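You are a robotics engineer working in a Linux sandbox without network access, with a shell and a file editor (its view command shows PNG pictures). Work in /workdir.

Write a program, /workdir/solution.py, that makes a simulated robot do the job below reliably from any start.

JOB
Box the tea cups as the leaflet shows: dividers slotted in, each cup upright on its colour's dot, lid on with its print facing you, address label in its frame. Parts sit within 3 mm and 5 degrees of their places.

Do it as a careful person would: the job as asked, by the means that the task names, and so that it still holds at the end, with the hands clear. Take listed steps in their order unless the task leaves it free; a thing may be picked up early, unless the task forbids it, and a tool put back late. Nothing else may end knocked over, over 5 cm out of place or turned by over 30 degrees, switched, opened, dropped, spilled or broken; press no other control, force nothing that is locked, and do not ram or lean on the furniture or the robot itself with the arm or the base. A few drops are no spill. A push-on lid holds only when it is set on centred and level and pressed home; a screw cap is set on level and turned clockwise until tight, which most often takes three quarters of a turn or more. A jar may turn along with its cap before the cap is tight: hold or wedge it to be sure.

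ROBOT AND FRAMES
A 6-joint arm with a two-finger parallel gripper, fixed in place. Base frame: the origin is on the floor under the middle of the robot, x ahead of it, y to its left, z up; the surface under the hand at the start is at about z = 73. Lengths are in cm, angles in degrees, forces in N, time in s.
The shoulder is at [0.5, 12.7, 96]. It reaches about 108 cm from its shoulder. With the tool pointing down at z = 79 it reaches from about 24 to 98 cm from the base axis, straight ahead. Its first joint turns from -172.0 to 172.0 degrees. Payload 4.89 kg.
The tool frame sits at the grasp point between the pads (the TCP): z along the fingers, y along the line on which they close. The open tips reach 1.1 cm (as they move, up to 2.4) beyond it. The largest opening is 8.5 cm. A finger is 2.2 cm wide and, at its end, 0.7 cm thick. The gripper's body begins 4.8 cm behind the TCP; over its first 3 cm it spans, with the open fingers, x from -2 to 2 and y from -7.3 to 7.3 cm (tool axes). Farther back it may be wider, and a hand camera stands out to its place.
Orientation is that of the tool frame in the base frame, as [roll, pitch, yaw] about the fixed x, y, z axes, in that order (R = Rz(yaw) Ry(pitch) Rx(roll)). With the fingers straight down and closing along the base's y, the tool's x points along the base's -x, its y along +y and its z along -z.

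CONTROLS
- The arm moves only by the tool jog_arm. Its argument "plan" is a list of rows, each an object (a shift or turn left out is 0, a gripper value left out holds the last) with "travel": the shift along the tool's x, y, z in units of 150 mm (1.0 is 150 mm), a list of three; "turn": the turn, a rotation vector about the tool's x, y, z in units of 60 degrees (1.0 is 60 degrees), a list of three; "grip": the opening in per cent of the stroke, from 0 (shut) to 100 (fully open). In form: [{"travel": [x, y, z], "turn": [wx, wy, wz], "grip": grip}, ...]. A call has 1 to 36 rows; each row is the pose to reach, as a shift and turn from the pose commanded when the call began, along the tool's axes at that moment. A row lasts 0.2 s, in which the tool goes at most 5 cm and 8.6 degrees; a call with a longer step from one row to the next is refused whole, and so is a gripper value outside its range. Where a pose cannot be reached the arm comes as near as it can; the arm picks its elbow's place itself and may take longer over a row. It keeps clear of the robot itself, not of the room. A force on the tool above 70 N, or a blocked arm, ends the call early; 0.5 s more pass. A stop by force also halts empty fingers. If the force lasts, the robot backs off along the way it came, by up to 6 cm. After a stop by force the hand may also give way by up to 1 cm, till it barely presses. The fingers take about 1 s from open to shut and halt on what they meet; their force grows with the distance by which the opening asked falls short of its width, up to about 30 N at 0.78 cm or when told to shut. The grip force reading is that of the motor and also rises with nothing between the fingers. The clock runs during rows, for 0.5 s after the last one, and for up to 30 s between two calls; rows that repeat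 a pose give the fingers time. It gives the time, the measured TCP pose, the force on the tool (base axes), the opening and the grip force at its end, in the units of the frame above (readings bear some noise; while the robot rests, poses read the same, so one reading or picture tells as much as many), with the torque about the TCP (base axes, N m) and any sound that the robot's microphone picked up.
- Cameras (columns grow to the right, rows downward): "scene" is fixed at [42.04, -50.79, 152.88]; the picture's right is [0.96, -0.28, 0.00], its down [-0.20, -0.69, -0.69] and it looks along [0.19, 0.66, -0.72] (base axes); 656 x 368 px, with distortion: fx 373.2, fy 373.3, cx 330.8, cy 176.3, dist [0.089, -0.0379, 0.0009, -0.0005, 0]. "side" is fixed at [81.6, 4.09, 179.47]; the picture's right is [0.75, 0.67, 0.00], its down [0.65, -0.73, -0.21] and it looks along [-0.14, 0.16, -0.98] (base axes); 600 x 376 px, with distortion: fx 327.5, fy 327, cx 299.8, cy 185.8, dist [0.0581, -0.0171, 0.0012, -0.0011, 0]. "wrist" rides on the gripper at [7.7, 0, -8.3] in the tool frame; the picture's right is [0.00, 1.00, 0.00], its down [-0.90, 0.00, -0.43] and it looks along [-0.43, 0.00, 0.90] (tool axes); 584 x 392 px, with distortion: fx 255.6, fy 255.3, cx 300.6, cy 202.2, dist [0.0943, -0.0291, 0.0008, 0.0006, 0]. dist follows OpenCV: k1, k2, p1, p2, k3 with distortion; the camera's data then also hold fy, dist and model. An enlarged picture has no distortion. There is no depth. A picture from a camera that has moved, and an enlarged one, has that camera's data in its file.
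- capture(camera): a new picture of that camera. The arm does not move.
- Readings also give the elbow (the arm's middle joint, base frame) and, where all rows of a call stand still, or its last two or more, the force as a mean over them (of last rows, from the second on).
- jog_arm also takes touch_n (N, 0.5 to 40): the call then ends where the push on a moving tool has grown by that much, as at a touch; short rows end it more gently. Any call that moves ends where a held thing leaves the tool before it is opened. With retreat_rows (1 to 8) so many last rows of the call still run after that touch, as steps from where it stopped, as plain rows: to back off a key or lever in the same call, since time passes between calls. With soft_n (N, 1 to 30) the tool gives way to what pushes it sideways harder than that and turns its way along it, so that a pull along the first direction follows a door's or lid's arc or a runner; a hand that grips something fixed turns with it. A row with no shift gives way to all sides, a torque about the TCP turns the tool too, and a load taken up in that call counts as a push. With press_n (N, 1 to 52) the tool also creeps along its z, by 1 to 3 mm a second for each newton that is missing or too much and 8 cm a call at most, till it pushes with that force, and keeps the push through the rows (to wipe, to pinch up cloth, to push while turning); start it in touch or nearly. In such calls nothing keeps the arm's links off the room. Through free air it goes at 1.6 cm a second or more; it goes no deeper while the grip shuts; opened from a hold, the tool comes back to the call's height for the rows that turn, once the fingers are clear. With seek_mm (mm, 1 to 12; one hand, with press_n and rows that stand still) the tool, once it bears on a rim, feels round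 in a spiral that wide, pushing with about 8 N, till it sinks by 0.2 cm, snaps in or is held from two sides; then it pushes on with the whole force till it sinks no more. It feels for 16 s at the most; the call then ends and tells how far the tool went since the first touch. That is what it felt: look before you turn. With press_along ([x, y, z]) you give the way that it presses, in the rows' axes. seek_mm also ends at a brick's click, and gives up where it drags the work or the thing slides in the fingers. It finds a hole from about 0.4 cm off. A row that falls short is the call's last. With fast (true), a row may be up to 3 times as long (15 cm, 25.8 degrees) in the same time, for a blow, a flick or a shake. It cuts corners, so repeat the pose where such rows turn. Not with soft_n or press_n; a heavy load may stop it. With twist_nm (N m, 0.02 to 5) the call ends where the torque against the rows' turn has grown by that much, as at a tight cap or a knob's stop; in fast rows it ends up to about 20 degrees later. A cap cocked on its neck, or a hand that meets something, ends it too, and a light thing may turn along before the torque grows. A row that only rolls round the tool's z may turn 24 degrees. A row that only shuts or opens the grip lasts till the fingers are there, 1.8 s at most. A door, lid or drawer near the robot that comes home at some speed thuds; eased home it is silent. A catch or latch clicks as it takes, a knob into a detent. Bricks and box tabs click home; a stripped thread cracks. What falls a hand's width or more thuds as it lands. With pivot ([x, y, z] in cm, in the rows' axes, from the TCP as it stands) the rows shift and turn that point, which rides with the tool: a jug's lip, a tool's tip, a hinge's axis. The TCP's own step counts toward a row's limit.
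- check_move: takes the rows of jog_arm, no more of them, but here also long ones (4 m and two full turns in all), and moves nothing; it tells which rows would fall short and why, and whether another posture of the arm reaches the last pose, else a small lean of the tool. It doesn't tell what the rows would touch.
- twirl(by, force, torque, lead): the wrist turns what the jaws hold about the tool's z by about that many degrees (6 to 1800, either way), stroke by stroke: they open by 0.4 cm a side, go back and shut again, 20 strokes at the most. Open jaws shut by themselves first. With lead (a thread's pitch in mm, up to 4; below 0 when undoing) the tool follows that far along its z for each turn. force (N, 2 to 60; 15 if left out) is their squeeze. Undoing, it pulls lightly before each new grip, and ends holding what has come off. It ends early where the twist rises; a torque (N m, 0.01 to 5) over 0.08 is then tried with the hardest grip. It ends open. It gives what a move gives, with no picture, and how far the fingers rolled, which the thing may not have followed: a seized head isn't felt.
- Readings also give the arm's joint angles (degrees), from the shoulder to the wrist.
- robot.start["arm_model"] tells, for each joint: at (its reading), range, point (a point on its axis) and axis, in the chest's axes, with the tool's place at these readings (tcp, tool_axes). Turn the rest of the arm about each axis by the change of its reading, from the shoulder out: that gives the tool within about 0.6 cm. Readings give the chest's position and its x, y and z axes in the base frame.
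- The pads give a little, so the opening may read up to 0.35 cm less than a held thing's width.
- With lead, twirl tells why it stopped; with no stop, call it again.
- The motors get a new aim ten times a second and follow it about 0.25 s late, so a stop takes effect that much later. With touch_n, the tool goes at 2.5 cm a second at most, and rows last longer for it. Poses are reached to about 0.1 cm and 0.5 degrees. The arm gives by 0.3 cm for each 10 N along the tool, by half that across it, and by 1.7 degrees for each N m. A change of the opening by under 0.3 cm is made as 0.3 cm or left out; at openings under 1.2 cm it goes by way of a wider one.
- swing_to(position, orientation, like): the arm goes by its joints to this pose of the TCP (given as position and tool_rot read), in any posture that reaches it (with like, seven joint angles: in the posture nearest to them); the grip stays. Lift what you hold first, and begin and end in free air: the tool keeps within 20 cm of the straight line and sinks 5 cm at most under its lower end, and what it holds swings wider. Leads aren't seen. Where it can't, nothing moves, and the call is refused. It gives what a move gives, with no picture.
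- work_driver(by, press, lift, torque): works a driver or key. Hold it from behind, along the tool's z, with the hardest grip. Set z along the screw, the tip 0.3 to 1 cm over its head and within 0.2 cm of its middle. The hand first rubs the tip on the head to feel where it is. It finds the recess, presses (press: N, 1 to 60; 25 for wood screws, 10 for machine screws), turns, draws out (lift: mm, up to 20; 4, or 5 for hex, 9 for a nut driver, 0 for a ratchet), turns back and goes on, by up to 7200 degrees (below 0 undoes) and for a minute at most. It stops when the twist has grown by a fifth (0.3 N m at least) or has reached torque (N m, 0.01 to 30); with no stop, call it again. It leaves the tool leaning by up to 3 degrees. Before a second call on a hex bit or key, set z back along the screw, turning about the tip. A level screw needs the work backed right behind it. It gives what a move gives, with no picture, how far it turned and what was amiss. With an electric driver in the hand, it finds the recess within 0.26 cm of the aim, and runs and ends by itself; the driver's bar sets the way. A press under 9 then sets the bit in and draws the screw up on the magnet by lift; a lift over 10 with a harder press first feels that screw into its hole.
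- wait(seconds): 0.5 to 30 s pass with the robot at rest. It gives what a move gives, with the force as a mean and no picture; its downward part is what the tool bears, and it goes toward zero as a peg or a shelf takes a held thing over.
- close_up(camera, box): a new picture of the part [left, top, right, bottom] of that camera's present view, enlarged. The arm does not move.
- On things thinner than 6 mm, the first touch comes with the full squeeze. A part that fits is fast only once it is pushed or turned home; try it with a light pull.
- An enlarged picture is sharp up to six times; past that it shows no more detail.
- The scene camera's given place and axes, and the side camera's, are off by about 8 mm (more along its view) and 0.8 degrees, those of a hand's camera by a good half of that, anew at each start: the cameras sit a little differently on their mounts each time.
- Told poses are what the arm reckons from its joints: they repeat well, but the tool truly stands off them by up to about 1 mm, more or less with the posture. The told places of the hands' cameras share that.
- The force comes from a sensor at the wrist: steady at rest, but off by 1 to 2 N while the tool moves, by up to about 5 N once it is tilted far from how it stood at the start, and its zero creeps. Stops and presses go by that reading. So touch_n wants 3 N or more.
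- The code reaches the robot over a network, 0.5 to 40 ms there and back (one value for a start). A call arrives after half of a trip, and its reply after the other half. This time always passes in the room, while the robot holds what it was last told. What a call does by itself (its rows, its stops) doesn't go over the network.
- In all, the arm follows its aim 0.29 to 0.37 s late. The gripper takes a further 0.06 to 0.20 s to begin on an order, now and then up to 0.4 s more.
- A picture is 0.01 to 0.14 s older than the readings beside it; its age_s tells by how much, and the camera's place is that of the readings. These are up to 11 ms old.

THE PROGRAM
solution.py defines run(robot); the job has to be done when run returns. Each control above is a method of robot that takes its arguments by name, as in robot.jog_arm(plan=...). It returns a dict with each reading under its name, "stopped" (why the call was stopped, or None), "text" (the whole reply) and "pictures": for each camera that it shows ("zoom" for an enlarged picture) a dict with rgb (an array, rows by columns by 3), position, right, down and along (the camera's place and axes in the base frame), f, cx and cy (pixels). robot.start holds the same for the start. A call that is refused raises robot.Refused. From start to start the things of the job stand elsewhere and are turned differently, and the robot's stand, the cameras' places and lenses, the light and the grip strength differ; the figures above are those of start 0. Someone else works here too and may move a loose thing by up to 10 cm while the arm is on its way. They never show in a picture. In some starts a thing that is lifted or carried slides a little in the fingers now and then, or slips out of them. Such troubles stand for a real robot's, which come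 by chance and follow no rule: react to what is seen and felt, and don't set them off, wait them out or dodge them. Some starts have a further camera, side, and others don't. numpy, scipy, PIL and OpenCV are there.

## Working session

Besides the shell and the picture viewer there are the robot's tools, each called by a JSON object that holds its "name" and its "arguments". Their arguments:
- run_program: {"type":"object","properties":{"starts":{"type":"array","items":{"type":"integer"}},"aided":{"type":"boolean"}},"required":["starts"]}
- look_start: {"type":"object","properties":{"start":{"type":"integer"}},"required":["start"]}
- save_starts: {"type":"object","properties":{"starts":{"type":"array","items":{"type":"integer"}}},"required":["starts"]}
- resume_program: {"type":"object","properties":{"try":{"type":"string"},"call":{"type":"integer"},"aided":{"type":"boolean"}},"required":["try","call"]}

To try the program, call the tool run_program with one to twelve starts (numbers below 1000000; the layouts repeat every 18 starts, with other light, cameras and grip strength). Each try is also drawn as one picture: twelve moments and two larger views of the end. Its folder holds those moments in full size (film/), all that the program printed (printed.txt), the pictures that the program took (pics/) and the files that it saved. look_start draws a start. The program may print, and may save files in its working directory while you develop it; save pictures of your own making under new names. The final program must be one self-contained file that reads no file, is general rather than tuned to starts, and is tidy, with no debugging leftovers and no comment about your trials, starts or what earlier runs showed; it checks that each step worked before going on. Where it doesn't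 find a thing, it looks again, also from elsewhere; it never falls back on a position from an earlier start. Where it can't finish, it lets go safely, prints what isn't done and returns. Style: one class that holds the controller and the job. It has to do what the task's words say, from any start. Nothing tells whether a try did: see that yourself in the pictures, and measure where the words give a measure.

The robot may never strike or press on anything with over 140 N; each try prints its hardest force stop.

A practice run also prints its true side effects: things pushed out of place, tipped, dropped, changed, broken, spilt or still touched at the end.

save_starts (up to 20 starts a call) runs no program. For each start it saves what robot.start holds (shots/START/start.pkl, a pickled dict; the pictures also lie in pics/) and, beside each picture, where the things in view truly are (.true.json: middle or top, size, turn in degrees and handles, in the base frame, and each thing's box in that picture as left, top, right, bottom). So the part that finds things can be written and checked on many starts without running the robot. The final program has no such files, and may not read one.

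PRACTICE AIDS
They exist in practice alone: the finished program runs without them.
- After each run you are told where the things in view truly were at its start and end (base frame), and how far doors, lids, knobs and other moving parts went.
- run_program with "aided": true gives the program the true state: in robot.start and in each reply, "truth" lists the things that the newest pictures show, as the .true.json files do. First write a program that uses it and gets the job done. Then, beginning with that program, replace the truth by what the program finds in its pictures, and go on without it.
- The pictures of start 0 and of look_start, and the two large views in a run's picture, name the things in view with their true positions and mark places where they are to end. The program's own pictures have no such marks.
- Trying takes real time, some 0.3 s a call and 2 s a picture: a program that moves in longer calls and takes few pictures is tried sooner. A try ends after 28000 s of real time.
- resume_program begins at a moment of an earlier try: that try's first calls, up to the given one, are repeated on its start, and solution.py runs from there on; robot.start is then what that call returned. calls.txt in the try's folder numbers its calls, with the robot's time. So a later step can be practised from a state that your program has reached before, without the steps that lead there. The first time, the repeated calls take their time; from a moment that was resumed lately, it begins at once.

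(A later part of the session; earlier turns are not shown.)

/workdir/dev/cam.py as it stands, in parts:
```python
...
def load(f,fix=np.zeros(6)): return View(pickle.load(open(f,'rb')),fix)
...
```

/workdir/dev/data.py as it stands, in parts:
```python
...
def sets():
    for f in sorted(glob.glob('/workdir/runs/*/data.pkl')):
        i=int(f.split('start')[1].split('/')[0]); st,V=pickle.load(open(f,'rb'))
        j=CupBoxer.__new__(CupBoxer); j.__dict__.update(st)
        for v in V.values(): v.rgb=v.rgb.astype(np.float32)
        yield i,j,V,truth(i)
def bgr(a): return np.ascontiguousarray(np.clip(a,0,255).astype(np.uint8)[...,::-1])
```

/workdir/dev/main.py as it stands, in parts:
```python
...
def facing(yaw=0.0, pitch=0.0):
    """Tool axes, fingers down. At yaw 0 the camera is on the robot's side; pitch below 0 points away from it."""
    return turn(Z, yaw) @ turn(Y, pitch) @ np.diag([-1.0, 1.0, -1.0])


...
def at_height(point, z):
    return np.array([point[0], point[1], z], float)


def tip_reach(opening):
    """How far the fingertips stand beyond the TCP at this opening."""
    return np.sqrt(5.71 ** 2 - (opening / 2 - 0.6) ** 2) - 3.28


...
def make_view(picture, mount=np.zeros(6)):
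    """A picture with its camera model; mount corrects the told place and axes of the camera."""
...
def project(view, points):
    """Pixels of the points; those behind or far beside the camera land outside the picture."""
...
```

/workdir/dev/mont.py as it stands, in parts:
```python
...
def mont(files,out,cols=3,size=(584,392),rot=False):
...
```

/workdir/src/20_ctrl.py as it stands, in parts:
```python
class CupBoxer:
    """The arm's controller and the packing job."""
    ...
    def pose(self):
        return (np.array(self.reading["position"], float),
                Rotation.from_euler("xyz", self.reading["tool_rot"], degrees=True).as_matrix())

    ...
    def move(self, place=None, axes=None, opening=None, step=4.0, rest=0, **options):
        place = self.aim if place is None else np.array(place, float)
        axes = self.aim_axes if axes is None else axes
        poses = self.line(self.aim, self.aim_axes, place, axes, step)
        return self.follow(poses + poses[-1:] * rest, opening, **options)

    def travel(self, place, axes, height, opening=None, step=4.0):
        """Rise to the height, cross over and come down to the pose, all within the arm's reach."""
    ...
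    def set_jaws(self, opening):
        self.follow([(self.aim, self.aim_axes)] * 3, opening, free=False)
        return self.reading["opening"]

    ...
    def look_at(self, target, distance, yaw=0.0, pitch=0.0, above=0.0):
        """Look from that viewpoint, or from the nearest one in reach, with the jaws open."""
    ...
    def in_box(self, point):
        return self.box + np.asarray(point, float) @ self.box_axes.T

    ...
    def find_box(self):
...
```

```bash
cd /workdir && cat src/20_ctrl.py && cat dev/build.sh dev/data.py dev/collect.py dev/mont.py
```

```text
class CupBoxer:
    """The arm's controller and the packing job."""

    def __init__(self, robot):
        self.robot = robot
        self.reading = robot.start
        self.aim, self.aim_axes = self.pose()
        self.mount = np.zeros(6)
        self.table = TABLE_ABOUT
        self.box = self.box_axes = None
        self.measure_arm(robot.start)

    # ---------------------------------------------------------------- the arm

    def measure_arm(self, start):
        """Link lengths from the arm's model."""
        model = start["arm_model"]
        points, axes = np.array(model["point"]), np.array(model["axis"])
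        side = axes[1]

        def in_plane(vector):
            return np.linalg.norm(vector - side * (vector @ side))

        wrist = points[5] + axes[5] * ((points[6] - points[5]) @ axes[5])
        self.arm = SimpleNamespace(
            shoulder=np.array(start["chest position"]) + points[0],
            length=in_plane(points[3] - points[1]) + in_plane(points[4] - points[3]),
            offset=(wrist - points[0]) @ side,
            link=np.linalg.norm(wrist - points[5]),
            tool=np.linalg.norm(np.array(model["tcp"]) - wrist))

    def posture(self, place, axes):
        """How the arm stands for a pose: the reach left over, the last joint's angle and the wrist's joints."""
        arm = self.arm
        wrist = place - axes[:, 2] * arm.tool
        out = wrist - arm.shoulder
        side = turn(Z, heading(out) - np.degrees(np.arcsin(min(1.0, arm.offset / flat(out))))) @ Y
        link = np.cross(axes[:, 2], side)
        link /= np.linalg.norm(link)
        bend = wrist - link * arm.link
        forearm = bend - side * arm.offset
        roll = np.degrees(np.arctan2(axes[:, 1] @ link, -axes[:, 0] @ link))
        return SimpleNamespace(spare=arm.length - np.linalg.norm(forearm - arm.shoulder), roll=roll,
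                               joints=np.array([wrist, bend, (bend + forearm) / 2, forearm]))

    def reaches(self, place, axes, spare=0.3):
        posture = self.posture(place, axes)
        return posture.spare > spare and abs(posture.roll) < ROLL_LIMIT

    def within_reach(self, place, axes, spare=1.0):
        """The place, drawn toward the robot as far as the arm needs."""
        place = np.array(place, float)
        inward = at_height(self.arm.shoulder - place, 0)
        inward /= np.linalg.norm(inward)
        for _ in range(200):
            if self.posture(place, axes).spare > spare:
                break
            place += inward * 0.25
        return place

    def pose(self):
        return (np.array(self.reading["position"], float),
                Rotation.from_euler("xyz", self.reading["tool_rot"], degrees=True).as_matrix())

    def follow(self, poses, opening=None, free=True, **options):
        """Run through the poses, one to a row. Returns why the arm stopped early, or None."""
        while poses:
            rows = []
            for place, axes in poses[:36]:
                rotation = turn_vector(self.aim_axes.T @ axes)
                if np.linalg.norm(rotation) > 140:
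                    break
                rows.append({"travel": (self.aim_axes.T @ (place - self.aim) / 15).tolist(),
                             "turn": (rotation / 60).tolist()})
            if opening is not None:
                rows[0]["grip"] = float(np.clip(100 * opening / STROKE, 0, 100))
            self.reading = self.robot.jog_arm(plan=rows, **options)
            self.aim, self.aim_axes = poses[len(rows) - 1]
            poses = poses[len(rows):]
            place, axes = self.pose()
            twist = turn_vector(axes @ self.aim_axes.T)
            if self.reading["stopped"]:
                self.aim, self.aim_axes = place, axes
                return self.reading["stopped"]
            if free:
                # The rows count from the robot's own aim, so the aim kept here is eased toward the readings.
                trust = 1.0 if np.linalg.norm(place - self.aim) > 0.25 or np.linalg.norm(twist) > 0.8 else 0.2
                self.aim = self.aim + trust * (place - self.aim)
                self.aim_axes = turn(twist, trust) @ self.aim_axes
        return None

    def line(self, start, start_axes, place, axes, step):
        """Poses along a straight line; the tool rolls the way round that its last joint allows."""
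        roll = turn_vector(start_axes.T @ axes)
        swing = np.cross(start_axes[:, 2], axes[:, 2])
        swing *= np.degrees(np.arcsin(min(1.0, np.linalg.norm(swing)))) / max(np.linalg.norm(swing), 1e-9)
        roll = turn_vector((turn(swing, 1) @ start_axes).T @ axes)[2]
        joint_roll = self.posture(place, axes).roll - self.posture(start, start_axes).roll
        roll = joint_roll + wrap(roll - joint_roll)
        count = int(np.ceil(max(np.linalg.norm(place - start) / step,
                                np.hypot(roll, np.linalg.norm(swing)) / min(8.0, 3 * step + 2), 1)))
        return [(start + (place - start) * t, turn(swing, t) @ start_axes @ turn(Z, roll * t))
                for t in np.arange(1, count + 1) / count]

    def move(self, place=None, axes=None, opening=None, step=4.0, rest=0, **options):
        place = self.aim if place is None else np.array(place, float)
        axes = self.aim_axes if axes is None else axes
        poses = self.line(self.aim, self.aim_axes, place, axes, step)
        return self.follow(poses + poses[-1:] * rest, opening, **options)

    def travel(self, place, axes, height, opening=None, step=4.0):
        """Rise to the height, cross over and come down to the pose, all within the arm's reach."""
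        place = np.array(place, float)
        corners = [(at_height(self.aim, max(height, self.aim[2])), self.aim_axes),
                   (at_height(place, max(height, place[2])), axes), (place, axes)]
        poses = [(self.aim, self.aim_axes)]
        for corner in corners:
            if np.linalg.norm(corner[0] - poses[-1][0]) > 0.01 or not np.allclose(corner[1], poses[-1][1]):
                poses += self.line(*poses[-1], *corner, 0.85 * step)
        poses = [(self.within_reach(p, a, 0.1), a) for p, a in poses[1:]]
        return self.follow(poses + poses[-1:], opening)

    def set_jaws(self, opening):
        self.follow([(self.aim, self.aim_axes)] * 3, opening, free=False)
        return self.reading["opening"]

    # ---------------------------------------------------------------- the cameras

    def look(self):
        return make_view(self.robot.capture(camera="wrist")["pictures"]["wrist"], self.mount)

    def viewpoint(self, target, distance, yaw=0.0, pitch=0.0, above=0.0):
        """The pose from which the wrist camera has the target at this distance, so many degrees above its middle."""
        axes = facing(yaw, pitch)
        sight = axes @ turn(Y, above - CAMERA_TILT) @ Z
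        return target - sight * distance - axes @ CAMERA_AT, axes

    def look_at(self, target, distance, yaw=0.0, pitch=0.0, above=0.0):
        """Look from that viewpoint, or from the nearest one in reach, with the jaws open."""
        for pitch in np.arange(pitch, -46, -5):
            place, axes = self.viewpoint(target, distance, yaw, pitch, above)
            if flat(self.within_reach(place, axes) - place) < 0.1 * distance:
                break
        self.travel(self.within_reach(place, axes), axes, self.table + 18, STROKE)
        return self.look()

    # ---------------------------------------------------------------- the box

    def in_box(self, point):
        return self.box + np.asarray(point, float) @ self.box_axes.T

    def box_guesses(self):
        """Places where a picture shows something like the dots, the clearest first; then from further viewpoints."""
        views = [make_view(picture) for picture in self.robot.start["pictures"].values()]
        for y in (None, 10, -25, 40, -50):
            if y is not None:
                self.travel([60, y, self.table + 45], facing(), self.table + 35, STROKE)
                views = [self.look()]
            guesses = [find_dot_grid(view, [72, 0], (40, 70)) for view in views]
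            for score, centre, yaw in sorted(guesses, key=lambda guess: -guess[0]):
                if score > 5.5:
                    yield centre, yaw

    def find_box(self):
        for centre, yaw in self.box_guesses():
            place, axes = self.viewpoint(centre, 38, 0, 12)
            self.travel(self.within_reach(place, axes), axes, self.table + 30, STROKE)
            score, centre, yaw = find_dot_grid(self.look(), centre, 25)
            if score > 6 and self.calibrate(centre, yaw):
                return
        raise RuntimeError("the box was not found")

    def calibrate(self, centre, yaw):
        """Fit the box's pose and the wrist camera's mounting to the dots, seen from several sides."""
        views = [self.look_at(centre, distance, side, pitch, 4) for side, pitch, distance in (
            (45, 15, 28), (90, 22, 33), (90, -8, 31), (0, 12, 25), (-45, 15, 28), (-90, 22, 33), (-90, -8, 31))]
        guesses = [find_dot_grid(view, centre, 16) for view in views]
        dots = [middle + CELLS @ turn(Z, turned).T for _, middle, turned in guesses]
        state = np.concatenate([np.zeros(6), centre, [0, 0, yaw]])

        def placed(state):
            for view in views:
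                remount(view, state[:6])
            return state[6:9] + CELLS @ turn(state[9:], 1).T

        for reach in (0.6, 0.3):
            seen = [(view, cell, find_dot(view, dot, reach)) for view, guess in zip(views, dots)
                    for cell, dot in enumerate(guess)]
            seen = [(view, cell, project(view, dot)) for view, cell, dot in seen if dot is not None]
            if len(seen) < 25:
                return False

            def misfit(state):
                model = placed(state)
                return np.concatenate([project(view, model[cell]) - pixel for view, cell, pixel in seen]
                                      + [0.2 * state[:6], 0.3 * state[9:11]])

            fit = least_squares(misfit, state, loss="cauchy" if reach < 0.5 else "soft_l1", f_scale=0.4)
            state = fit.x
            dots = [placed(state)] * len(views)
        self.fit_rms = (len(seen), np.sqrt(np.mean(fit.fun[:-8] ** 2)))
        if len({cell for _, cell, _ in seen}) < len(CELLS) or np.median(np.abs(fit.fun)) > 0.5:
            return False
        self.mount, self.box, self.box_axes = state[:6], state[6:9], turn(Z, state[11])
        self.box_yaw, self.box_tilt = state[11], state[9:11]
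        self.table = self.box[2] - FLOOR
        self.dot_colours = [self.dot_colour([view for view, c, _ in seen if c == cell], dots[0][cell])
                            for cell in range(len(CELLS))]
        return True

    @staticmethod
    def dot_colour(views, dot):
        """The dot's colour, taken against the floor round it."""
        points = dot + circle(16)[None] * np.array([0.5, 0.9, 1.8])[:, None, None]
        colours = [sample(view, points) for view in views]
        return colour_name(np.array([200 * rgb[:2] / np.median(rgb[2] + 1, axis=0) for rgb in colours]))

#!/bin/bash
cat /workdir/src/*.py > /workdir/dev/main.py
cat /workdir/dev/main.py "$@" > /workdir/solution.py
python3 -m py_compile /workdir/solution.py
from main import *
import pickle,json,glob
from mont import mont
def truth(i):
    T={}
    for c in ['scene','side','wrist']:
        for t in json.load(open(f'/workdir/shots/{i%18}/pics/000_{c}.true.json'))['things']: T[(t['name'],tuple(t['centre']))]=t
    return list(T.values())
def sets():
    for f in sorted(glob.glob('/workdir/runs/*/data.pkl')):
        i=int(f.split('start')[1].split('/')[0]); st,V=pickle.load(open(f,'rb'))
        j=CupBoxer.__new__(CupBoxer); j.__dict__.update(st)
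        for v in V.values(): v.rgb=v.rgb.astype(np.float32)
        yield i,j,V,truth(i)
def bgr(a): return np.ascontiguousarray(np.clip(a,0,255).astype(np.uint8)[...,::-1])

import pickle
def run(robot):
    j=CupBoxer(robot); j.find_box()
    print('box',j.box.round(2),j.box_yaw.round(2),j.box_tilt.round(2),'mount',j.mount.round(2),j.fit_rms,' '.join(c[0] for c in j.dot_colours))
    print('roll',j.posture(*j.pose()).roll, j.reading['joint angles'])
    V={}
    B=at_height(j.box,j.table)
    V['long']=j.look_at(B+[-17.5,6,4.5],24,0,12,5)
    V['long2']=j.look_at(B+[-17.5,6,4.5],24,0,-10,5)
    V['lid']=j.look_at(B+[-17.5,-26,7],32,0,10,8)
    V['short']=j.look_at(B+[2,-24,4.5],24,0,10,8)
    V['label']=j.look_at(B+[4,-35,3.6],20,0,10,5)
    V['leaf']=j.look_at(B+[18,5,10],48,0,-10,10)
    V['s1']=j.look_at(B+[-14,8,6],36,0,5,12)
    V['s2']=j.look_at(B+[-10,28,6],36,0,5,12)
    V['s3']=j.look_at(B+[14,26,6],36,0,0,12)
    for v in V.values(): v.rgb=v.rgb.astype(np.uint8)
    pickle.dump((dict((k,v) for k,v in vars(j).items() if k!='robot'),V),open('data.pkl','wb'))
import sys,cv2,numpy as np
def mont(files,out,cols=3,size=(584,392),rot=False):
    ims=[]
    for f in files:
        im=cv2.imread(f) if isinstance(f,str) else f
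        if im is None: im=np.zeros((size[1],size[0],3),np.uint8)
        if rot: im=im[::-1,::-1]
        s=min(size[0]/im.shape[1],size[1]/im.shape[0]); im=cv2.resize(im,None,fx=s,fy=s,interpolation=cv2.INTER_AREA if s<1 else cv2.INTER_CUBIC)
        c=np.zeros((size[1],size[0],3),np.uint8); c[:im.shape[0],:im.shape[1]]=im[:size[1],:size[0]]
        if isinstance(f,str): cv2.putText(c,'/'.join(f.split('/')[-2:])[:-4],(3,14),0,0.5,(0,255,255),1)
        ims.append(c)
    while len(ims)%cols: ims.append(np.zeros_like(ims[0]))
    cv2.imwrite(out,np.vstack([np.hstack(ims[i:i+cols]) for i in range(0,len(ims),cols)]))
if __name__=='__main__':
    a=sys.argv[1:]; rot='-r' in a; a=[x for x in a if x!='-r']
    cols=3; size=(584,392)
    if a[0].startswith('-c'): cols=int(a[0][2:]); a=a[1:]
    if a[0].startswith('-s'): w=int(a[0][2:]); size=(w,int(w*392/584)); a=a[1:]
    mont(a[1:],a[0],cols,size,rot)
```

```bash
cd /workdir && cat dev/base.py | head -80; ls runs; PYTHONPATH=dev python3 -c "
from data import *
for i,j,V,T in sets():
    print(i,j.box.round(2))
    if i==0:
        for t in T: print(t)
        mont([bgr(v.rgb) for v in V.values()],'v/m0.png',3)
"
```

```text
import numpy as np, cv2, pickle, json
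from scipy.spatial.transform import Rotation as Rot
DOWN=np.diag([-1.,1.,-1.])
def down(yaw=0,pitch=0,roll=0):
    return Rot.from_euler('z',yaw,degrees=True).as_matrix()@Rot.from_euler('y',pitch,degrees=True).as_matrix()@Rot.from_euler('x',roll,degrees=True).as_matrix()@DOWN
class Arm:
    def __init__(s,robot):
        s.r=robot; s.last=robot.start
        s.p=np.array(s.last['position'],float); s.R=Rot.from_euler('xyz',s.last['tool_rot'],degrees=True).as_matrix()
        s.n=0
    def meas(s):
        return np.array(s.last['position'],float),Rot.from_euler('xyz',s.last['tool_rot'],degrees=True).as_matrix()
    def move(s,p=None,R=None,grip=None,step=4.0,hold=0,**kw):
        p=s.p if p is None else np.array(p,float); R=s.R if R is None else R
        d=s.R.T@(p-s.p); w=Rot.from_matrix(s.R.T@R).as_rotvec(degrees=True)
        n=int(max(1,np.ceil(np.linalg.norm(d)/step),np.ceil(np.linalg.norm(w)/8)))
        n=min(n,36-hold)
        rows=[dict(travel=list(d*k/n/15),turn=list(w*k/n/60)) for k in range(1,n+1)]
        rows+= [dict(rows[-1]) for _ in range(hold)]
        if grip is not None:
            for r in rows: r['grip']=float(grip)
        s.last=s.r.jog_arm(plan=rows,**kw)
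        s.p,s.R=p,R
        if s.last['stopped']: s.p,s.R=s.meas()
        print('move',np.round(p,2),'->',s.last['position'],s.last['tool_rot'],s.last['ft_force'],s.last['opening'],s.last['finger_force'],s.last['stopped'],list(s.last.get('pictures',{})))
        return s.last
    def save(s,name,pic):
        pic=dict(pic); pic['tcp']=s.last['position']; pic['rot']=s.last['tool_rot']
        pickle.dump(pic,open(name+'.pkl','wb')); cv2.imwrite(name+'.png',pic['rgb'][:,:,::-1])
    def snap(s,name,cam='wrist'):
        r=s.r.capture(camera=cam); s.save(name,r['pictures'][cam]); return r
    def zoom(s,name,box,cam='wrist'):
        r=s.r.close_up(camera=cam,box=box); s.save(name,r['pictures']['zoom']); return r
    def campose(s):
        p,R=s.meas()
        return p+R@np.array([7.7,0,-8.3]), R@np.array([0,1.,0]), R@np.array([-.903,0,-.429]), R@np.array([-.429,0,.903])
    def zoomat(s,name,P,half,cam='wrist'):
        if cam=='wrist':
            c,r,d,al=s.campose(); f=s.r.start['pictures']['wrist']
        else:
            f=s.r.start['pictures'][cam]; c,r,d,al=f['position'],f['right'],f['down'],f['along']
        q=np.array(P)-c; z=q@al; x,y=q@r/z,q@d/z; k=1+f['dist'][0]*(x*x+y*y)+f['dist'][1]*(x*x+y*y)**2
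        u,v=f['cx']+f['f']*x*k,f['cy']+f['f']*y*k; h=half/z*f['f']
        H,W=f['rgb'].shape[:2]
        box=[int(max(0,u-h)),int(max(0,v-h*H/W)),int(min(W,u+h)),int(min(H,v+h*H/W))]
        return s.zoom(name,box,cam)
def slant(az,elev,flip=False):
    az,e=np.radians([az,elev]); z=np.array([np.cos(az)*np.cos(e),np.sin(az)*np.cos(e),-np.sin(e)])
    y=np.array([np.cos(az)*np.sin(e),np.sin(az)*np.sin(e),np.cos(e)])*(-1 if flip else 1)
    return np.array([np.cross(y,z),y,z]).T
002_start0
003_start0
004_start0
005_start0
006_start0
007_start0
008_start0
009_start0
009_start10
009_start5
010_start12
010_start13
010_start15
010_start17
010_start2
010_start4
010_start8Traceback (most recent call last):
  File "<string>", line 2, in <module>
    from data import *
  File "/workdir/dev/data.py", line 1, in <module>
    from main import *
  File "/workdir/dev/main.py", line 7, in <module>
    import cv2
ModuleNotFoundError: No module named 'cv2'
```

View /workdir/v/m0.png

```text
The path /workdir/v/m0.png does not exist. Please provide a valid path.
```

View /workdir/v/m0.png

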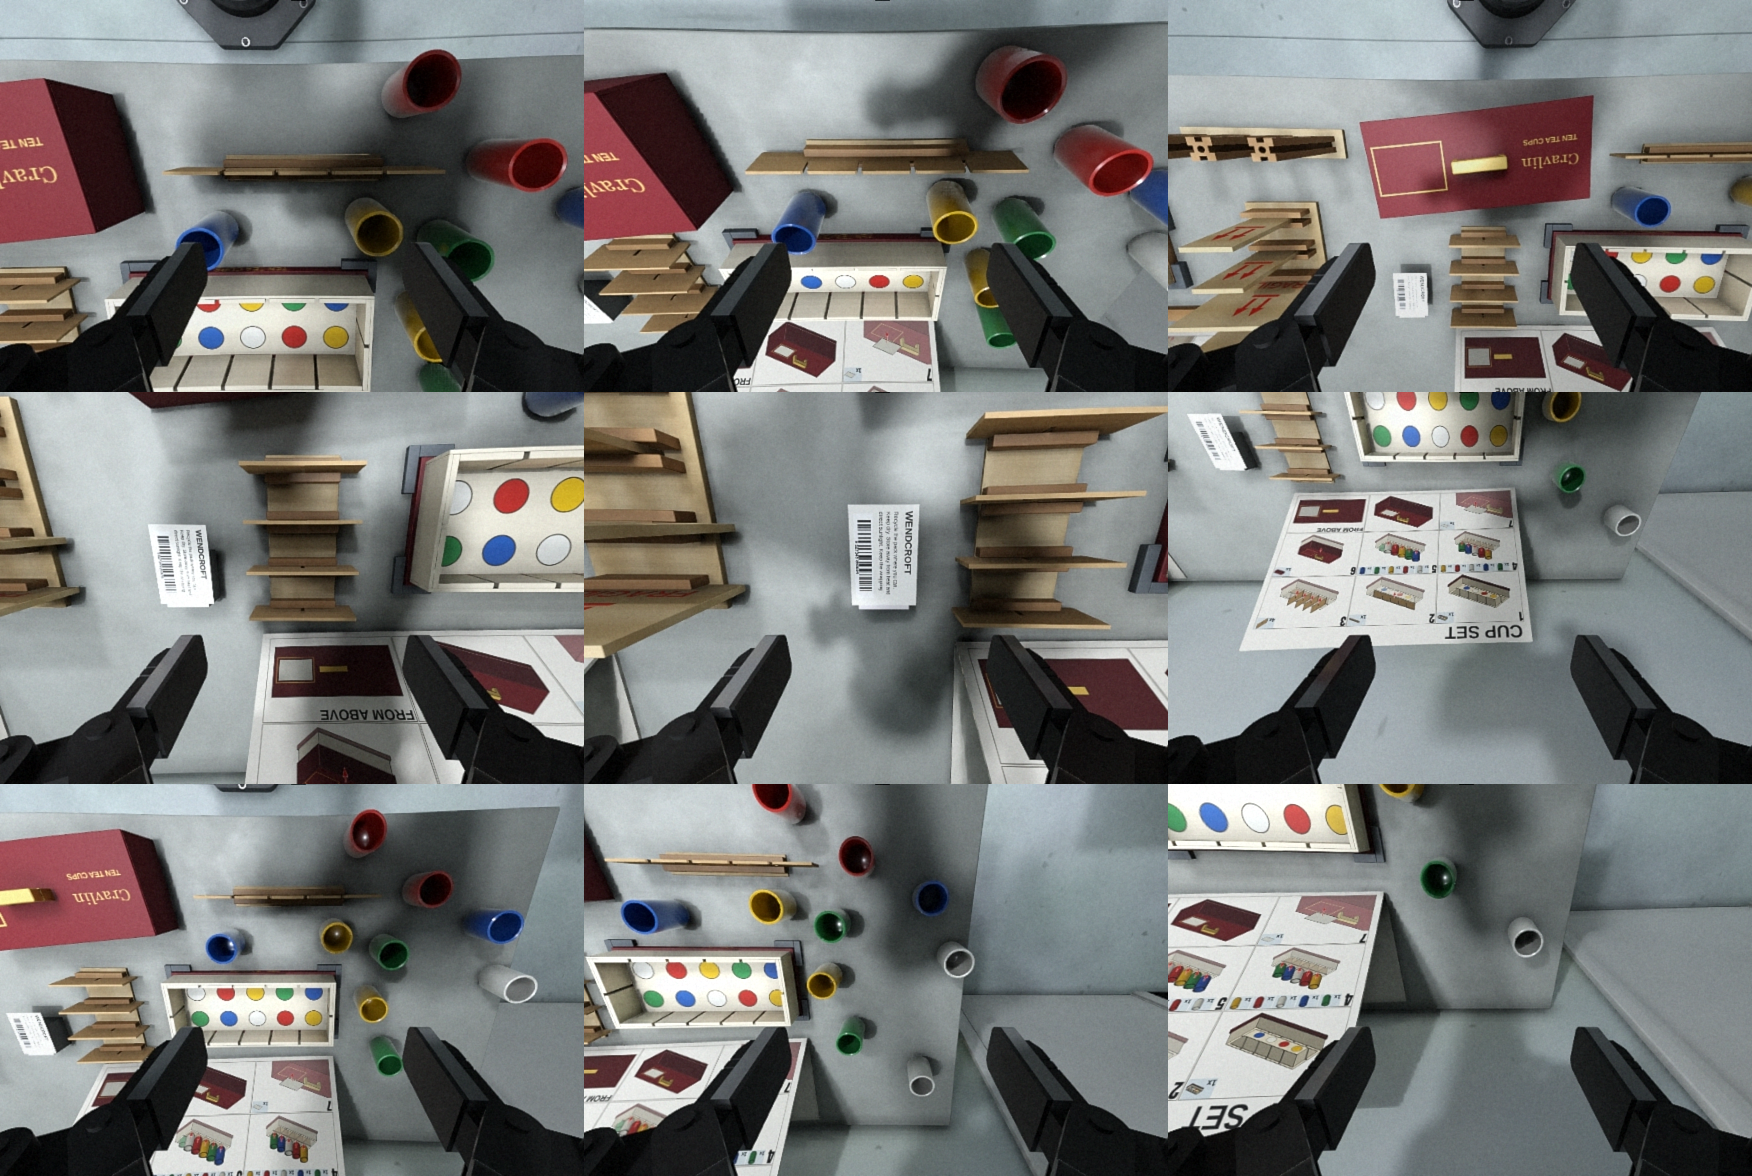

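```bash
cd /workdir && cat > dev/util.py <<'EOF'

import pickle, os
def say(j,tag=''):
    r=j.reading
    print(tag,'t',r['t'],r['position'],r['tool_rot'],'F',r.get('mean force',r['ft_force']),'M',r['moment'],'o',r['opening'],r['finger_force'],r['stopped'],r.get('sound',''))
def keep(j,name='state.pkl'):
    pickle.dump(dict((k,v) for k,v in vars(j).items() if k not in('robot',)),open(name,'wb'))
def restore(robot,path):
    j=CupBoxer(robot); st=pickle.load(open(path,'rb')); st.pop('reading',None); a,b=st.pop('aim'),st.pop('aim_axes'); j.__dict__.update(st)
    if np.linalg.norm(a-j.aim)<0.2: j.aim,j.aim_axes=a,b
    return j
def snap(j,name,cam='wrist'):
    p=j.robot.capture(camera=cam)['pictures'][cam]; cv2.imwrite(name+'.png',p['rgb'][...,::-1]); v=make_view(p,j.mount if cam=='wrist' else np.zeros(6)); pickle.dump(v,open(name+'.pkl','wb')); return v
def zoom(j,name,view,P,half,cam='wrist'):
    u,v=project(view,P); h=half/((P-view.place)@view.axes[:,2])*view.focal[0]; H,W=view.rgb.shape[:2]
    box=[int(max(0,u-h)),int(max(0,v-h*H/W)),int(min(W,u+h)),int(min(H,v+h*H/W))]
    p=j.robot.close_up(camera=cam,box=box)['pictures']['zoom']; cv2.imwrite(name+'.png',p['rgb'][...,::-1]); v=make_view(p,j.mount if cam=='wrist' else np.zeros(6)); pickle.dump(v,open(name+'.pkl','wb')); return v
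def szoom(j,name,P,half,cam='scene'):
    return zoom(j,name,make_view(j.robot.start['pictures'][cam]) if 'pictures' in j.robot.start and cam in j.robot.start['pictures'] else make_view(j.robot.capture(camera=cam)['pictures'][cam]),np.array(P,float),half,cam)
EOF
cat > dev/e1.py <<'EOF'
def run(robot):
    j=CupBoxer(robot); j.find_box(); keep(j)
    B=at_height(j.box,j.table); T=j.table
    print(j.box,j.box_yaw)
    depth=1.7
    def put(top,pick_axes,goal,axes,name,off):
        tcp=top+pick_axes[:,0]*off+Z*(tip_reach(0.3)-depth)
        j.travel(tcp+Z*4,pick_axes,T+16,1.8)
        snap(j,name+'_hover')
        j.move(tcp,step=1.0,touch_n=6,rest=1); say(j,'down')
        j.set_jaws(0); say(j,'shut')
        snap(j,name+'_shut')
        j.move(tcp+Z*4,step=1.0,rest=2); say(j,'up')
        snap(j,name+'_up')
        end=goal+axes[:,0]*off+Z*(tip_reach(0.3)-depth)
        j.travel(end+Z*4.6,axes,T+14); say(j,'over')
        v=snap(j,name+'_over')
        szoom(j,name+'_s',goal,14)
        j.move(end-Z*0.2,step=0.3,touch_n=4,free=False); say(j,'in'); print('short by',j.pose()[0][2]-end[2])
        snap(j,name+'_in')
        j.set_jaws(1.6); say(j,'open')
        j.move(j.aim+Z*6,step=1.5)
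        snap(j,name+'_out')
    put(B+[-17.5,5.9,4.48],facing(90),B+[0,0,5.3],facing(90+j.box_yaw),'long',0)
    for k,(dx,dy) in enumerate(zip((-5,-.5,4,8.5),(-7.35,-2.45,2.45,7.35))):
        put(B+[dx,-24.1,4.48],facing(-90),j.in_box([0,dy,4]),facing(j.box_yaw),'s%d'%k,2.2)
    j.look_at(j.box,25,0,20); snap(j,'end')
EOF
dev/build.sh dev/util.py dev/e1.py
```

```text
(no output)
```

{"name": "run_program", "arguments": {"starts": [0]}}

```text
start 0: the program ran to its end; ended at 133 s after 96 calls; force stops 0; side effects: none; picture: runs/011_start0/film.png
truly, at the start (base frame, cm): long divider middle [55.0, 18.0, 75.5], turned -90.0 degrees; short divider middle [67.5, -12.0, 75.5], turned -90.0 degrees; short divider middle [72.0, -12.0, 75.5], turned -90.0 degrees; short divider middle [76.5, -12.0, 75.5], turned -90.0 degrees; short divider middle [81.0, -12.0, 75.5], turned -90.0 degrees; blue tea cup middle [61.6, 8.8, 76.1], turned 17.0 degrees; green tea cup middle [62.6, 32.5, 76.1], turned -168.0 degrees; yellow tea cup middle [60.2, 24.6, 76.1], turned 45.0 degrees; red tea cup middle [54.4, 36.4, 76.1], turned -79.0 degrees; white tea cup middle [67.7, 50.1, 76.1], turned 64.0 degrees; yellow tea cup middle [71.0, 30.6, 76.1], turned 104.0 degrees; red tea cup middle [48.1, 27.6, 76.1], turned -131.0 degrees; white tea cup middle [88.9, 45.8, 76.1], turned -142.0 degrees; blue tea cup middle [59.2, 45.9, 76.1], turned 154.0 degrees; green tea cup middle [80.8, 34.0, 76.1], turned -167.0 degrees; gift box lid middle [55.2, -13.0, 77.8], turned -84.0 degrees
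truly, at the end (base frame, cm): long divider middle [72.5, 12.1, 76.2], turned -90.0 degrees; short divider middle [72.5, 4.7, 76.2], turned 0.0 degrees; short divider middle [72.5, 9.7, 76.2], turned 0.0 degrees; short divider middle [72.5, 14.5, 76.2], turned 0.0 degrees; short divider middle [72.5, 19.4, 76.2], turned 0.0 degrees; blue tea cup middle [61.6, 8.8, 76.1], turned 17.0 degrees; green tea cup middle [62.6, 32.5, 76.1], turned -168.0 degrees; yellow tea cup middle [60.2, 24.6, 76.1], turned 45.0 degrees; red tea cup middle [54.4, 36.4, 76.1], turned -79.0 degrees; white tea cup middle [67.7, 50.1, 76.1], turned 64.0 degrees; yellow tea cup middle [71.0, 30.6, 76.1], turned 104.0 degrees; red tea cup middle [48.1, 27.6, 76.1], turned -131.0 degrees; white tea cup middle [88.9, 45.8, 76.1], turned -142.0 degrees; blue tea cup middle [59.2, 45.9, 76.1], turned 154.0 degrees; green tea cup middle [80.8, 34.0, 76.1], turned -167.0 degrees; gift box lid middle [55.2, -13.0, 77.8], turned -84.0 degrees
.2, -0.1] M [-0.01, 0.18, 0.0] o 1.89 0.0 None 
shut t 75.4 [72.03, -9.75, 78.14] [-180.0, 0.1, 90.0] F [1.18, 0.34, 0.14] M [-0.05, 0.13, 0.0] o 0.29 24.5 None 
up t 77.3 [72.03, -9.74, 82.13] [-180.0, 0.1, 90.0] F [1.12, 0.09, -1.09] M [0.04, 0.22, -0.01] o 0.29 24.8 None 
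over t 81.2 [70.31, 9.65, 83.58] [179.8, 0.2, 179.7] F [1.1, 0.4, -0.8] M [-0.04, 0.16, 0.01] o 0.29 24.5 None 
in t 85.6 [70.33, 9.66, 78.83] [179.9, 0.2, 179.7] F [1.0, 0.1, 0.4] M [-0.01, 0.14, 0.01] o 0.29 24.9 stopped in row 17: the force on the tool changed by as much as was asked; the commanded pose now lies on the row's line, as far along as the tool got 
short by -0.1141574940524066
open t 87.1 [70.33, 9.66, 78.84] [179.9, 0.2, 179.7] F [0.94, 0.1, -0.23] M [0.01, 0.08, 0.01] o 1.6 0.0 None 
down t 95.3 [76.59, -9.74, 78.22] [-179.9, 0.1, 90.5] F [0.5, -0.1, 0.0] M [0.03, 0.07, 0.02] o 1.89 0.1 None 
shut t 97.1 [76.58, -9.73, 78.14] [-179.9, 0.0, 90.4] F [-0.02, 0.18, -0.37] M [-0.04, 0.08, -0.04] o 0.29 25.0 None 
up t 99.0 [76.62, -9.75, 82.17] [-179.9, 0.1, 90.5] F [0.67, 0.21, -0.75] M [0.01, 0.15, -0.01] o 0.29 25.3 None 
over t 102.8 [70.36, 14.57, 83.51] [180.0, -0.3, -180.0] F [0.4, 0.4, -0.2] M [-0.06, 0.04, 0.01] o 0.29 25.0 None 
in t 105.8 [70.34, 14.57, 80.57] [-179.8, 0.1, 180.0] F [1.2, 0.2, -0.9] M [-0.01, 0.18, 0.02] o 0.29 25.0 stopped in row 12: the force on the tool changed by as much as was asked; the commanded pose now lies on the row's line, as far along as the tool got 
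short by 1.6258425059475883
open t 107.5 [70.34, 14.57, 80.58] [-179.8, 0.1, 180.0] F [1.41, 0.37, -0.93] M [-0.06, 0.2, 0.01] o 1.6 0.0 None 
down t 115.5 [81.05, -9.77, 78.09] [-179.7, -0.3, 90.1] F [1.1, -0.2, 0.0] M [0.03, 0.15, 0.01] o 1.89 0.0 None 
shut t 117.3 [81.04, -9.77, 78.09] [-179.7, -0.3, 90.1] F [1.0, -0.18, 0.15] M [0.0, 0.16, 0.01] o 0.29 23.8 None 
up t 119.4 [81.04, -9.75, 82.1] [-179.7, -0.3, 90.1] F [0.58, 0.17, -0.92] M [0.06, 0.05, -0.01] o 0.29 24.8 None 
over t 123.3 [70.35, 19.57, 83.48] [-179.9, 0.0, 179.8] F [0.8, 0.3, -0.5] M [-0.04, 0.12, 0.01] o 0.29 24.9 None 
in t 127.5 [70.35, 19.49, 78.8] [-179.9, 0.0, 179.8] F [0.8, 0.1, -0.1] M [-0.01, 0.13, 0.01] o 0.29 25.2 stopped in row 16: the force on the tool changed by as much as was asked; the commanded pose now lies on the row's line, as far along as the tool got 
short by -0.14415749405240774
open t 129.0 [70.35, 19.49, 78.8] [-179.9, 0.0, 179.8] F [0.58, 0.13, -0.18] M [0.0, 0.05, 0.02] o 1.6 0.0 None
```

```bash
cd /workdir && cut -c1-150 runs/011_start0/printed.txt | head -24; R=runs/011_start0; python3 dev/mont.py -c3 v/m.png $R/long_hover.png $R/long_up.png $R/long_over.png $R/long_s.png $R/long_in.png $R/s0_hover.png $R/s0_up.png $R/s0_over.png $R/s0_in.png $R/s2_in.png $R/s2_out.png $R/end.png
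```

```text
[72.51942365 12.12349121 74.23191716] -0.06769233527709545
down t 29.6 [54.99, 18.04, 78.1] [-179.8, -0.1, -90.0] F [1.1, 0.2, -0.3] M [-0.03, 0.16, 0.02] o 1.79 0.0 None 
shut t 31.2 [54.99, 18.04, 78.1] [-179.8, -0.1, -90.0] F [1.08, 0.03, -0.35] M [-0.05, 0.13, 0.01] o 0.29 25.0 None 
up t 33.3 [55.0, 18.03, 82.12] [-179.8, -0.1, -89.9] F [0.92, 0.2, -1.04] M [-0.06, 0.18, -0.01] o 0.29 24.7 None 
over t 35.9 [72.51, 12.05, 83.49] [-179.8, -0.1, -90.0] F [1.4, 0.4, 0.2] M [-0.04, 0.19, 0.01] o 0.29 25.0 None 
in t 40.1 [72.52, 12.08, 79.02] [-179.9, -0.1, -89.9] F [1.4, 0.2, 0.1] M [-0.07, 0.22, 0.01] o 0.29 25.3 stopped in row 16: the force on the tool cha
short by 0.07584250594759112
open t 41.5 [72.52, 12.07, 79.02] [-179.8, -0.1, -90.0] F [1.03, -0.02, 0.29] M [0.0, 0.15, 0.02] o 1.6 0.0 None 
down t 52.6 [67.46, -9.76, 78.15] [-180.0, -0.2, 90.0] F [0.9, 0.1, -0.1] M [0.0, 0.13, 0.01] o 1.89 0.1 None 
shut t 54.2 [67.49, -9.76, 78.16] [179.9, -0.1, 90.0] F [2.15, 0.16, 0.41] M [0.03, 0.12, 0.03] o 0.29 24.8 None 
up t 56.1 [67.43, -9.71, 82.1] [-180.0, -0.2, 90.0] F [0.78, 0.02, -0.64] M [0.03, 0.12, 0.0] o 0.29 25.0 None 
over t 59.9 [70.34, 4.77, 83.52] [179.9, -0.3, 179.8] F [0.9, 0.0, -0.2] M [0.02, 0.11, 0.0] o 0.29 24.7 None 
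in t 63.7 [70.3, 4.79, 79.31] [179.9, -0.3, 179.7] F [0.4, -0.4, 0.3] M [0.06, 0.06, 0.02] o 0.29 24.7 stopped in row 16: the force on the tool change
short by 0.3658425059475974
open t 65.4 [70.3, 4.79, 79.31] [179.9, -0.3, 179.7] F [0.75, -0.27, -0.24] M [0.05, 0.09, 0.01] o 1.6 0.1 None 
down t 73.6 [72.02, -9.75, 78.13] [-180.0, 0.1, 90.0] F [1.2, 0.2, -0.1] M [-0.01, 0.18, 0.0] o 1.89 0.0 None 
shut t 75.4 [72.03, -9.75, 78.14] [-180.0, 0.1, 90.0] F [1.18, 0.34, 0.14] M [-0.05, 0.13, 0.0] o 0.29 24.5 None 
up t 77.3 [72.03, -9.74, 82.13] [-180.0, 0.1, 90.0] F [1.12, 0.09, -1.09] M [0.04, 0.22, -0.01] o 0.29 24.8 None 
over t 81.2 [70.31, 9.65, 83.58] [179.8, 0.2, 179.7] F [1.1, 0.4, -0.8] M [-0.04, 0.16, 0.01] o 0.29 24.5 None 
in t 85.6 [70.33, 9.66, 78.83] [179.9, 0.2, 179.7] F [1.0, 0.1, 0.4] M [-0.01, 0.14, 0.01] o 0.29 24.9 stopped in row 17: the force on the tool change
short by -0.1141574940524066
open t 87.1 [70.33, 9.66, 78.84] [179.9, 0.2, 179.7] F [0.94, 0.1, -0.23] M [0.01, 0.08, 0.01] o 1.6 0.0 None 
down t 95.3 [76.59, -9.74, 78.22] [-179.9, 0.1, 90.5] F [0.5, -0.1, 0.0] M [0.03, 0.07, 0.02] o 1.89 0.1 None 
shut t 97.1 [76.58, -9.73, 78.14] [-179.9, 0.0, 90.4] F [-0.02, 0.18, -0.37] M [-0.04, 0.08, -0.04] o 0.29 25.0 None 
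```

View /workdir/v/m.png

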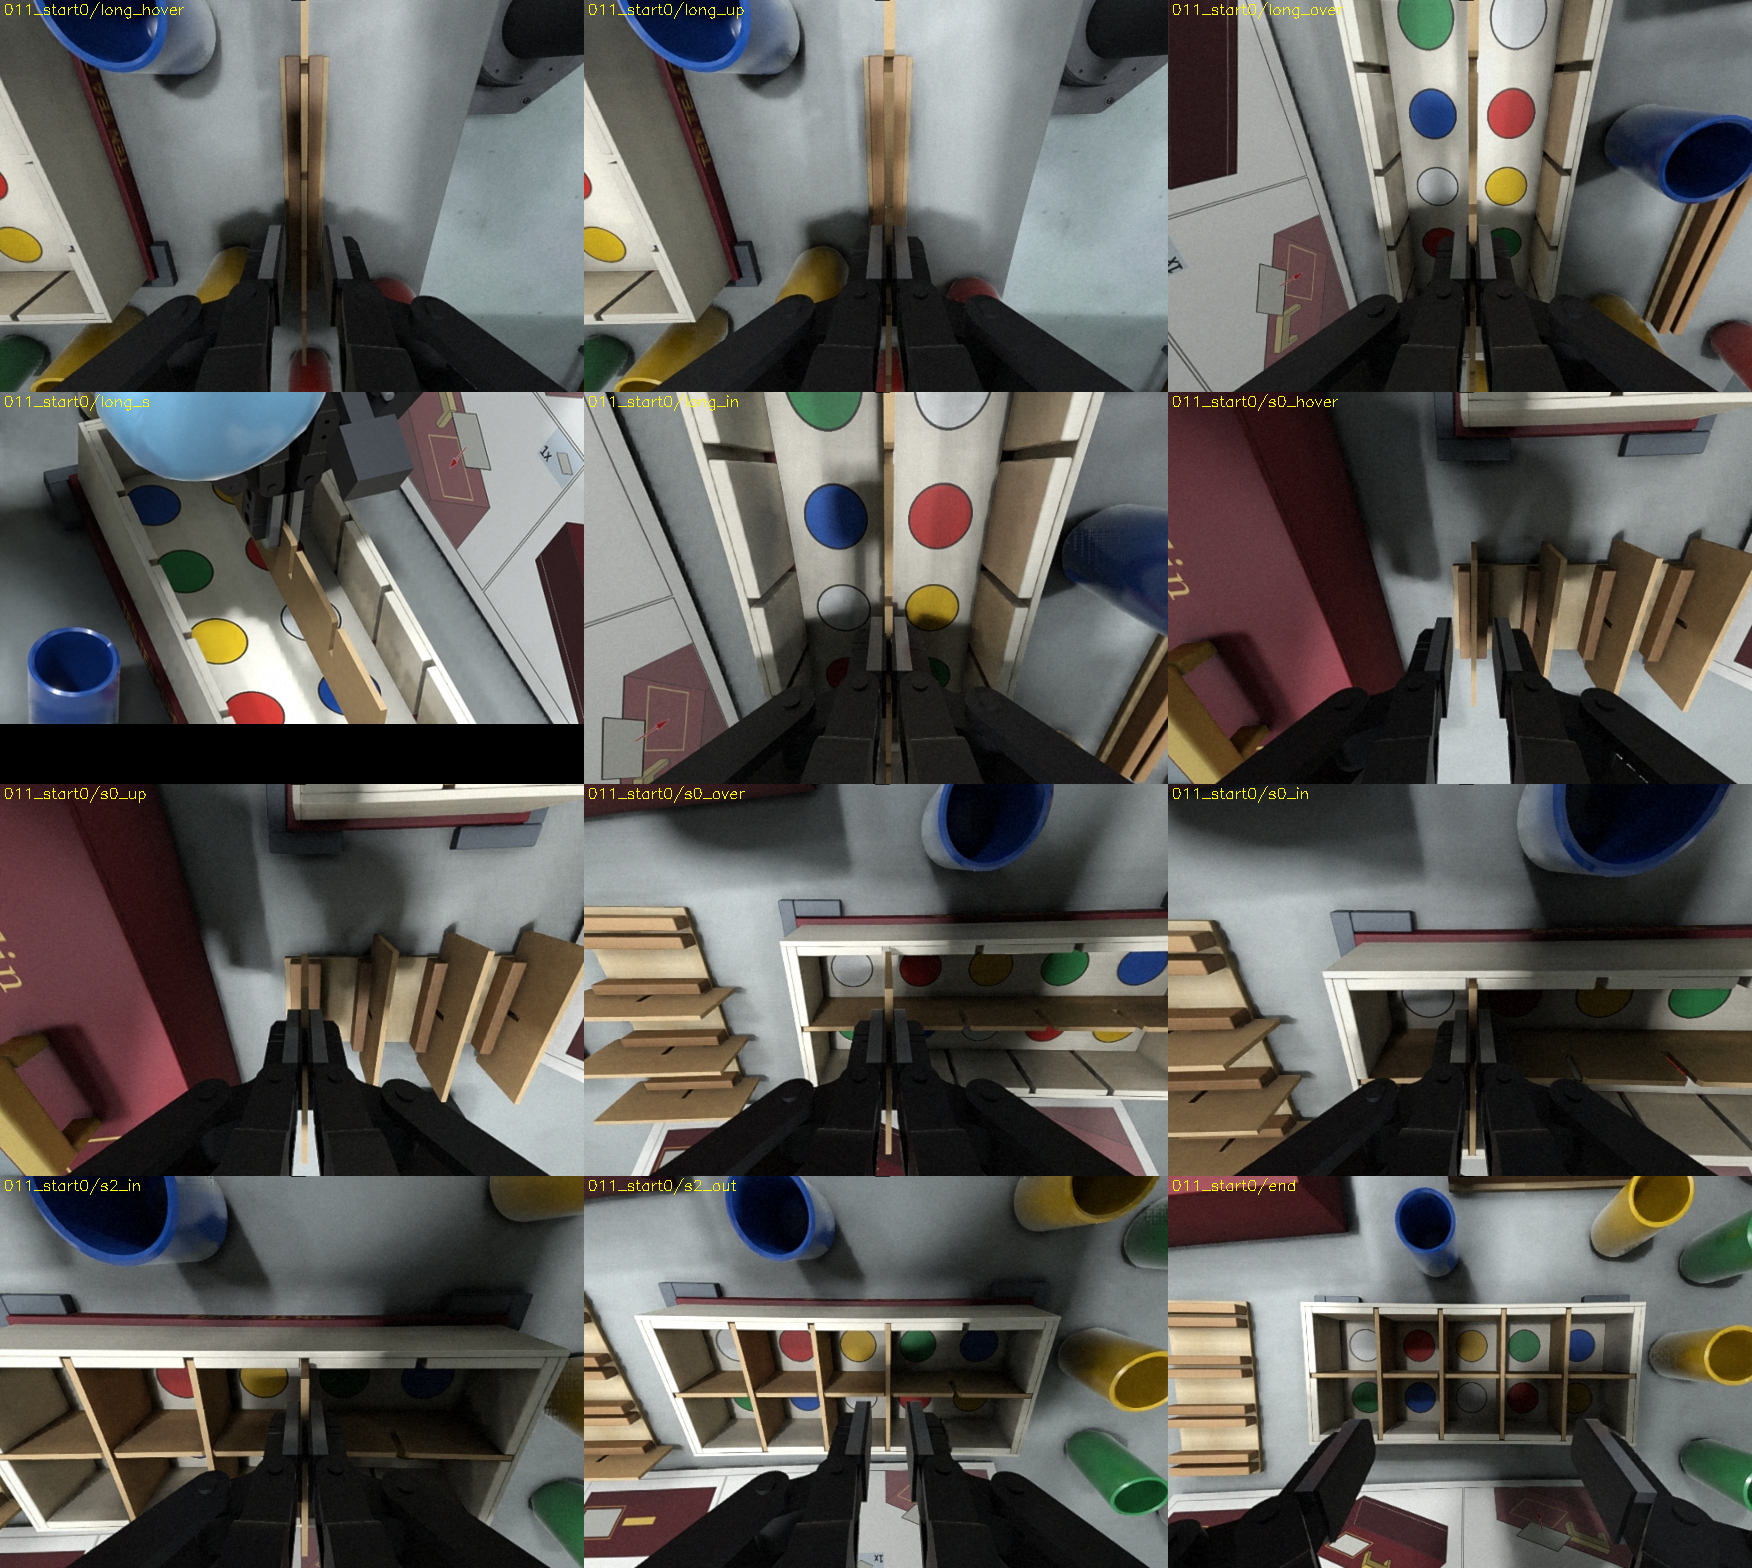

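```bash
cd /workdir && tail -3 runs/011_start0/calls.txt | cut -c1-200; cat > dev/e2.py <<'EOF'
def run(robot):
    j=restore(robot,'/workdir/runs/011_start0/state.pkl')
    B=at_height(j.box,j.table); T=j.table
    top=np.array([55.2,-12.95,T+9.6]); axes=facing(96)
    tcp=top+Z*(tip_reach(1.4)-2.0)
    j.travel(tcp+Z*4,axes,T+20,4); snap(j,'hover')
    j.move(tcp,step=1.0,touch_n=6,rest=1); say(j,'down')
    j.set_jaws(0); say(j,'shut'); snap(j,'shut')
    j.move(tcp+Z*3,step=1.0,rest=3); say(j,'up'); snap(j,'up')
    end=at_height(B,tcp[2]); axes=facing(90+j.box_yaw)
    j.travel(end+Z*8.5,axes,tcp[2]+9,step=2.5); say(j,'over'); snap(j,'over'); szoom(j,'s',B+Z*8,16)
    j.move(end+Z*0,step=0.3,touch_n=4,free=False); say(j,'in'); print('short by',j.pose()[0][2]-end[2]); snap(j,'in'); szoom(j,'s2',B+Z*8,16)
    j.move(rest=6,press_n=20,free=False); say(j,'press'); print(j.reading['text'])
    j.set_jaws(4); say(j,'open')
    j.move(j.aim+Z*6,step=1.5); snap(j,'out'); szoom(j,'s3',B+Z*8,16)
    j.set_jaws(0); say(j,'empty')
    j.look_at(B+[0,-4,8],25,0,20); snap(j,'end'); keep(j)
EOF
dev/build.sh dev/util.py dev/e2.py
```

```text
94 132.5 s jog_arm
95 132.5 s capture
96 132.5 s capture
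```

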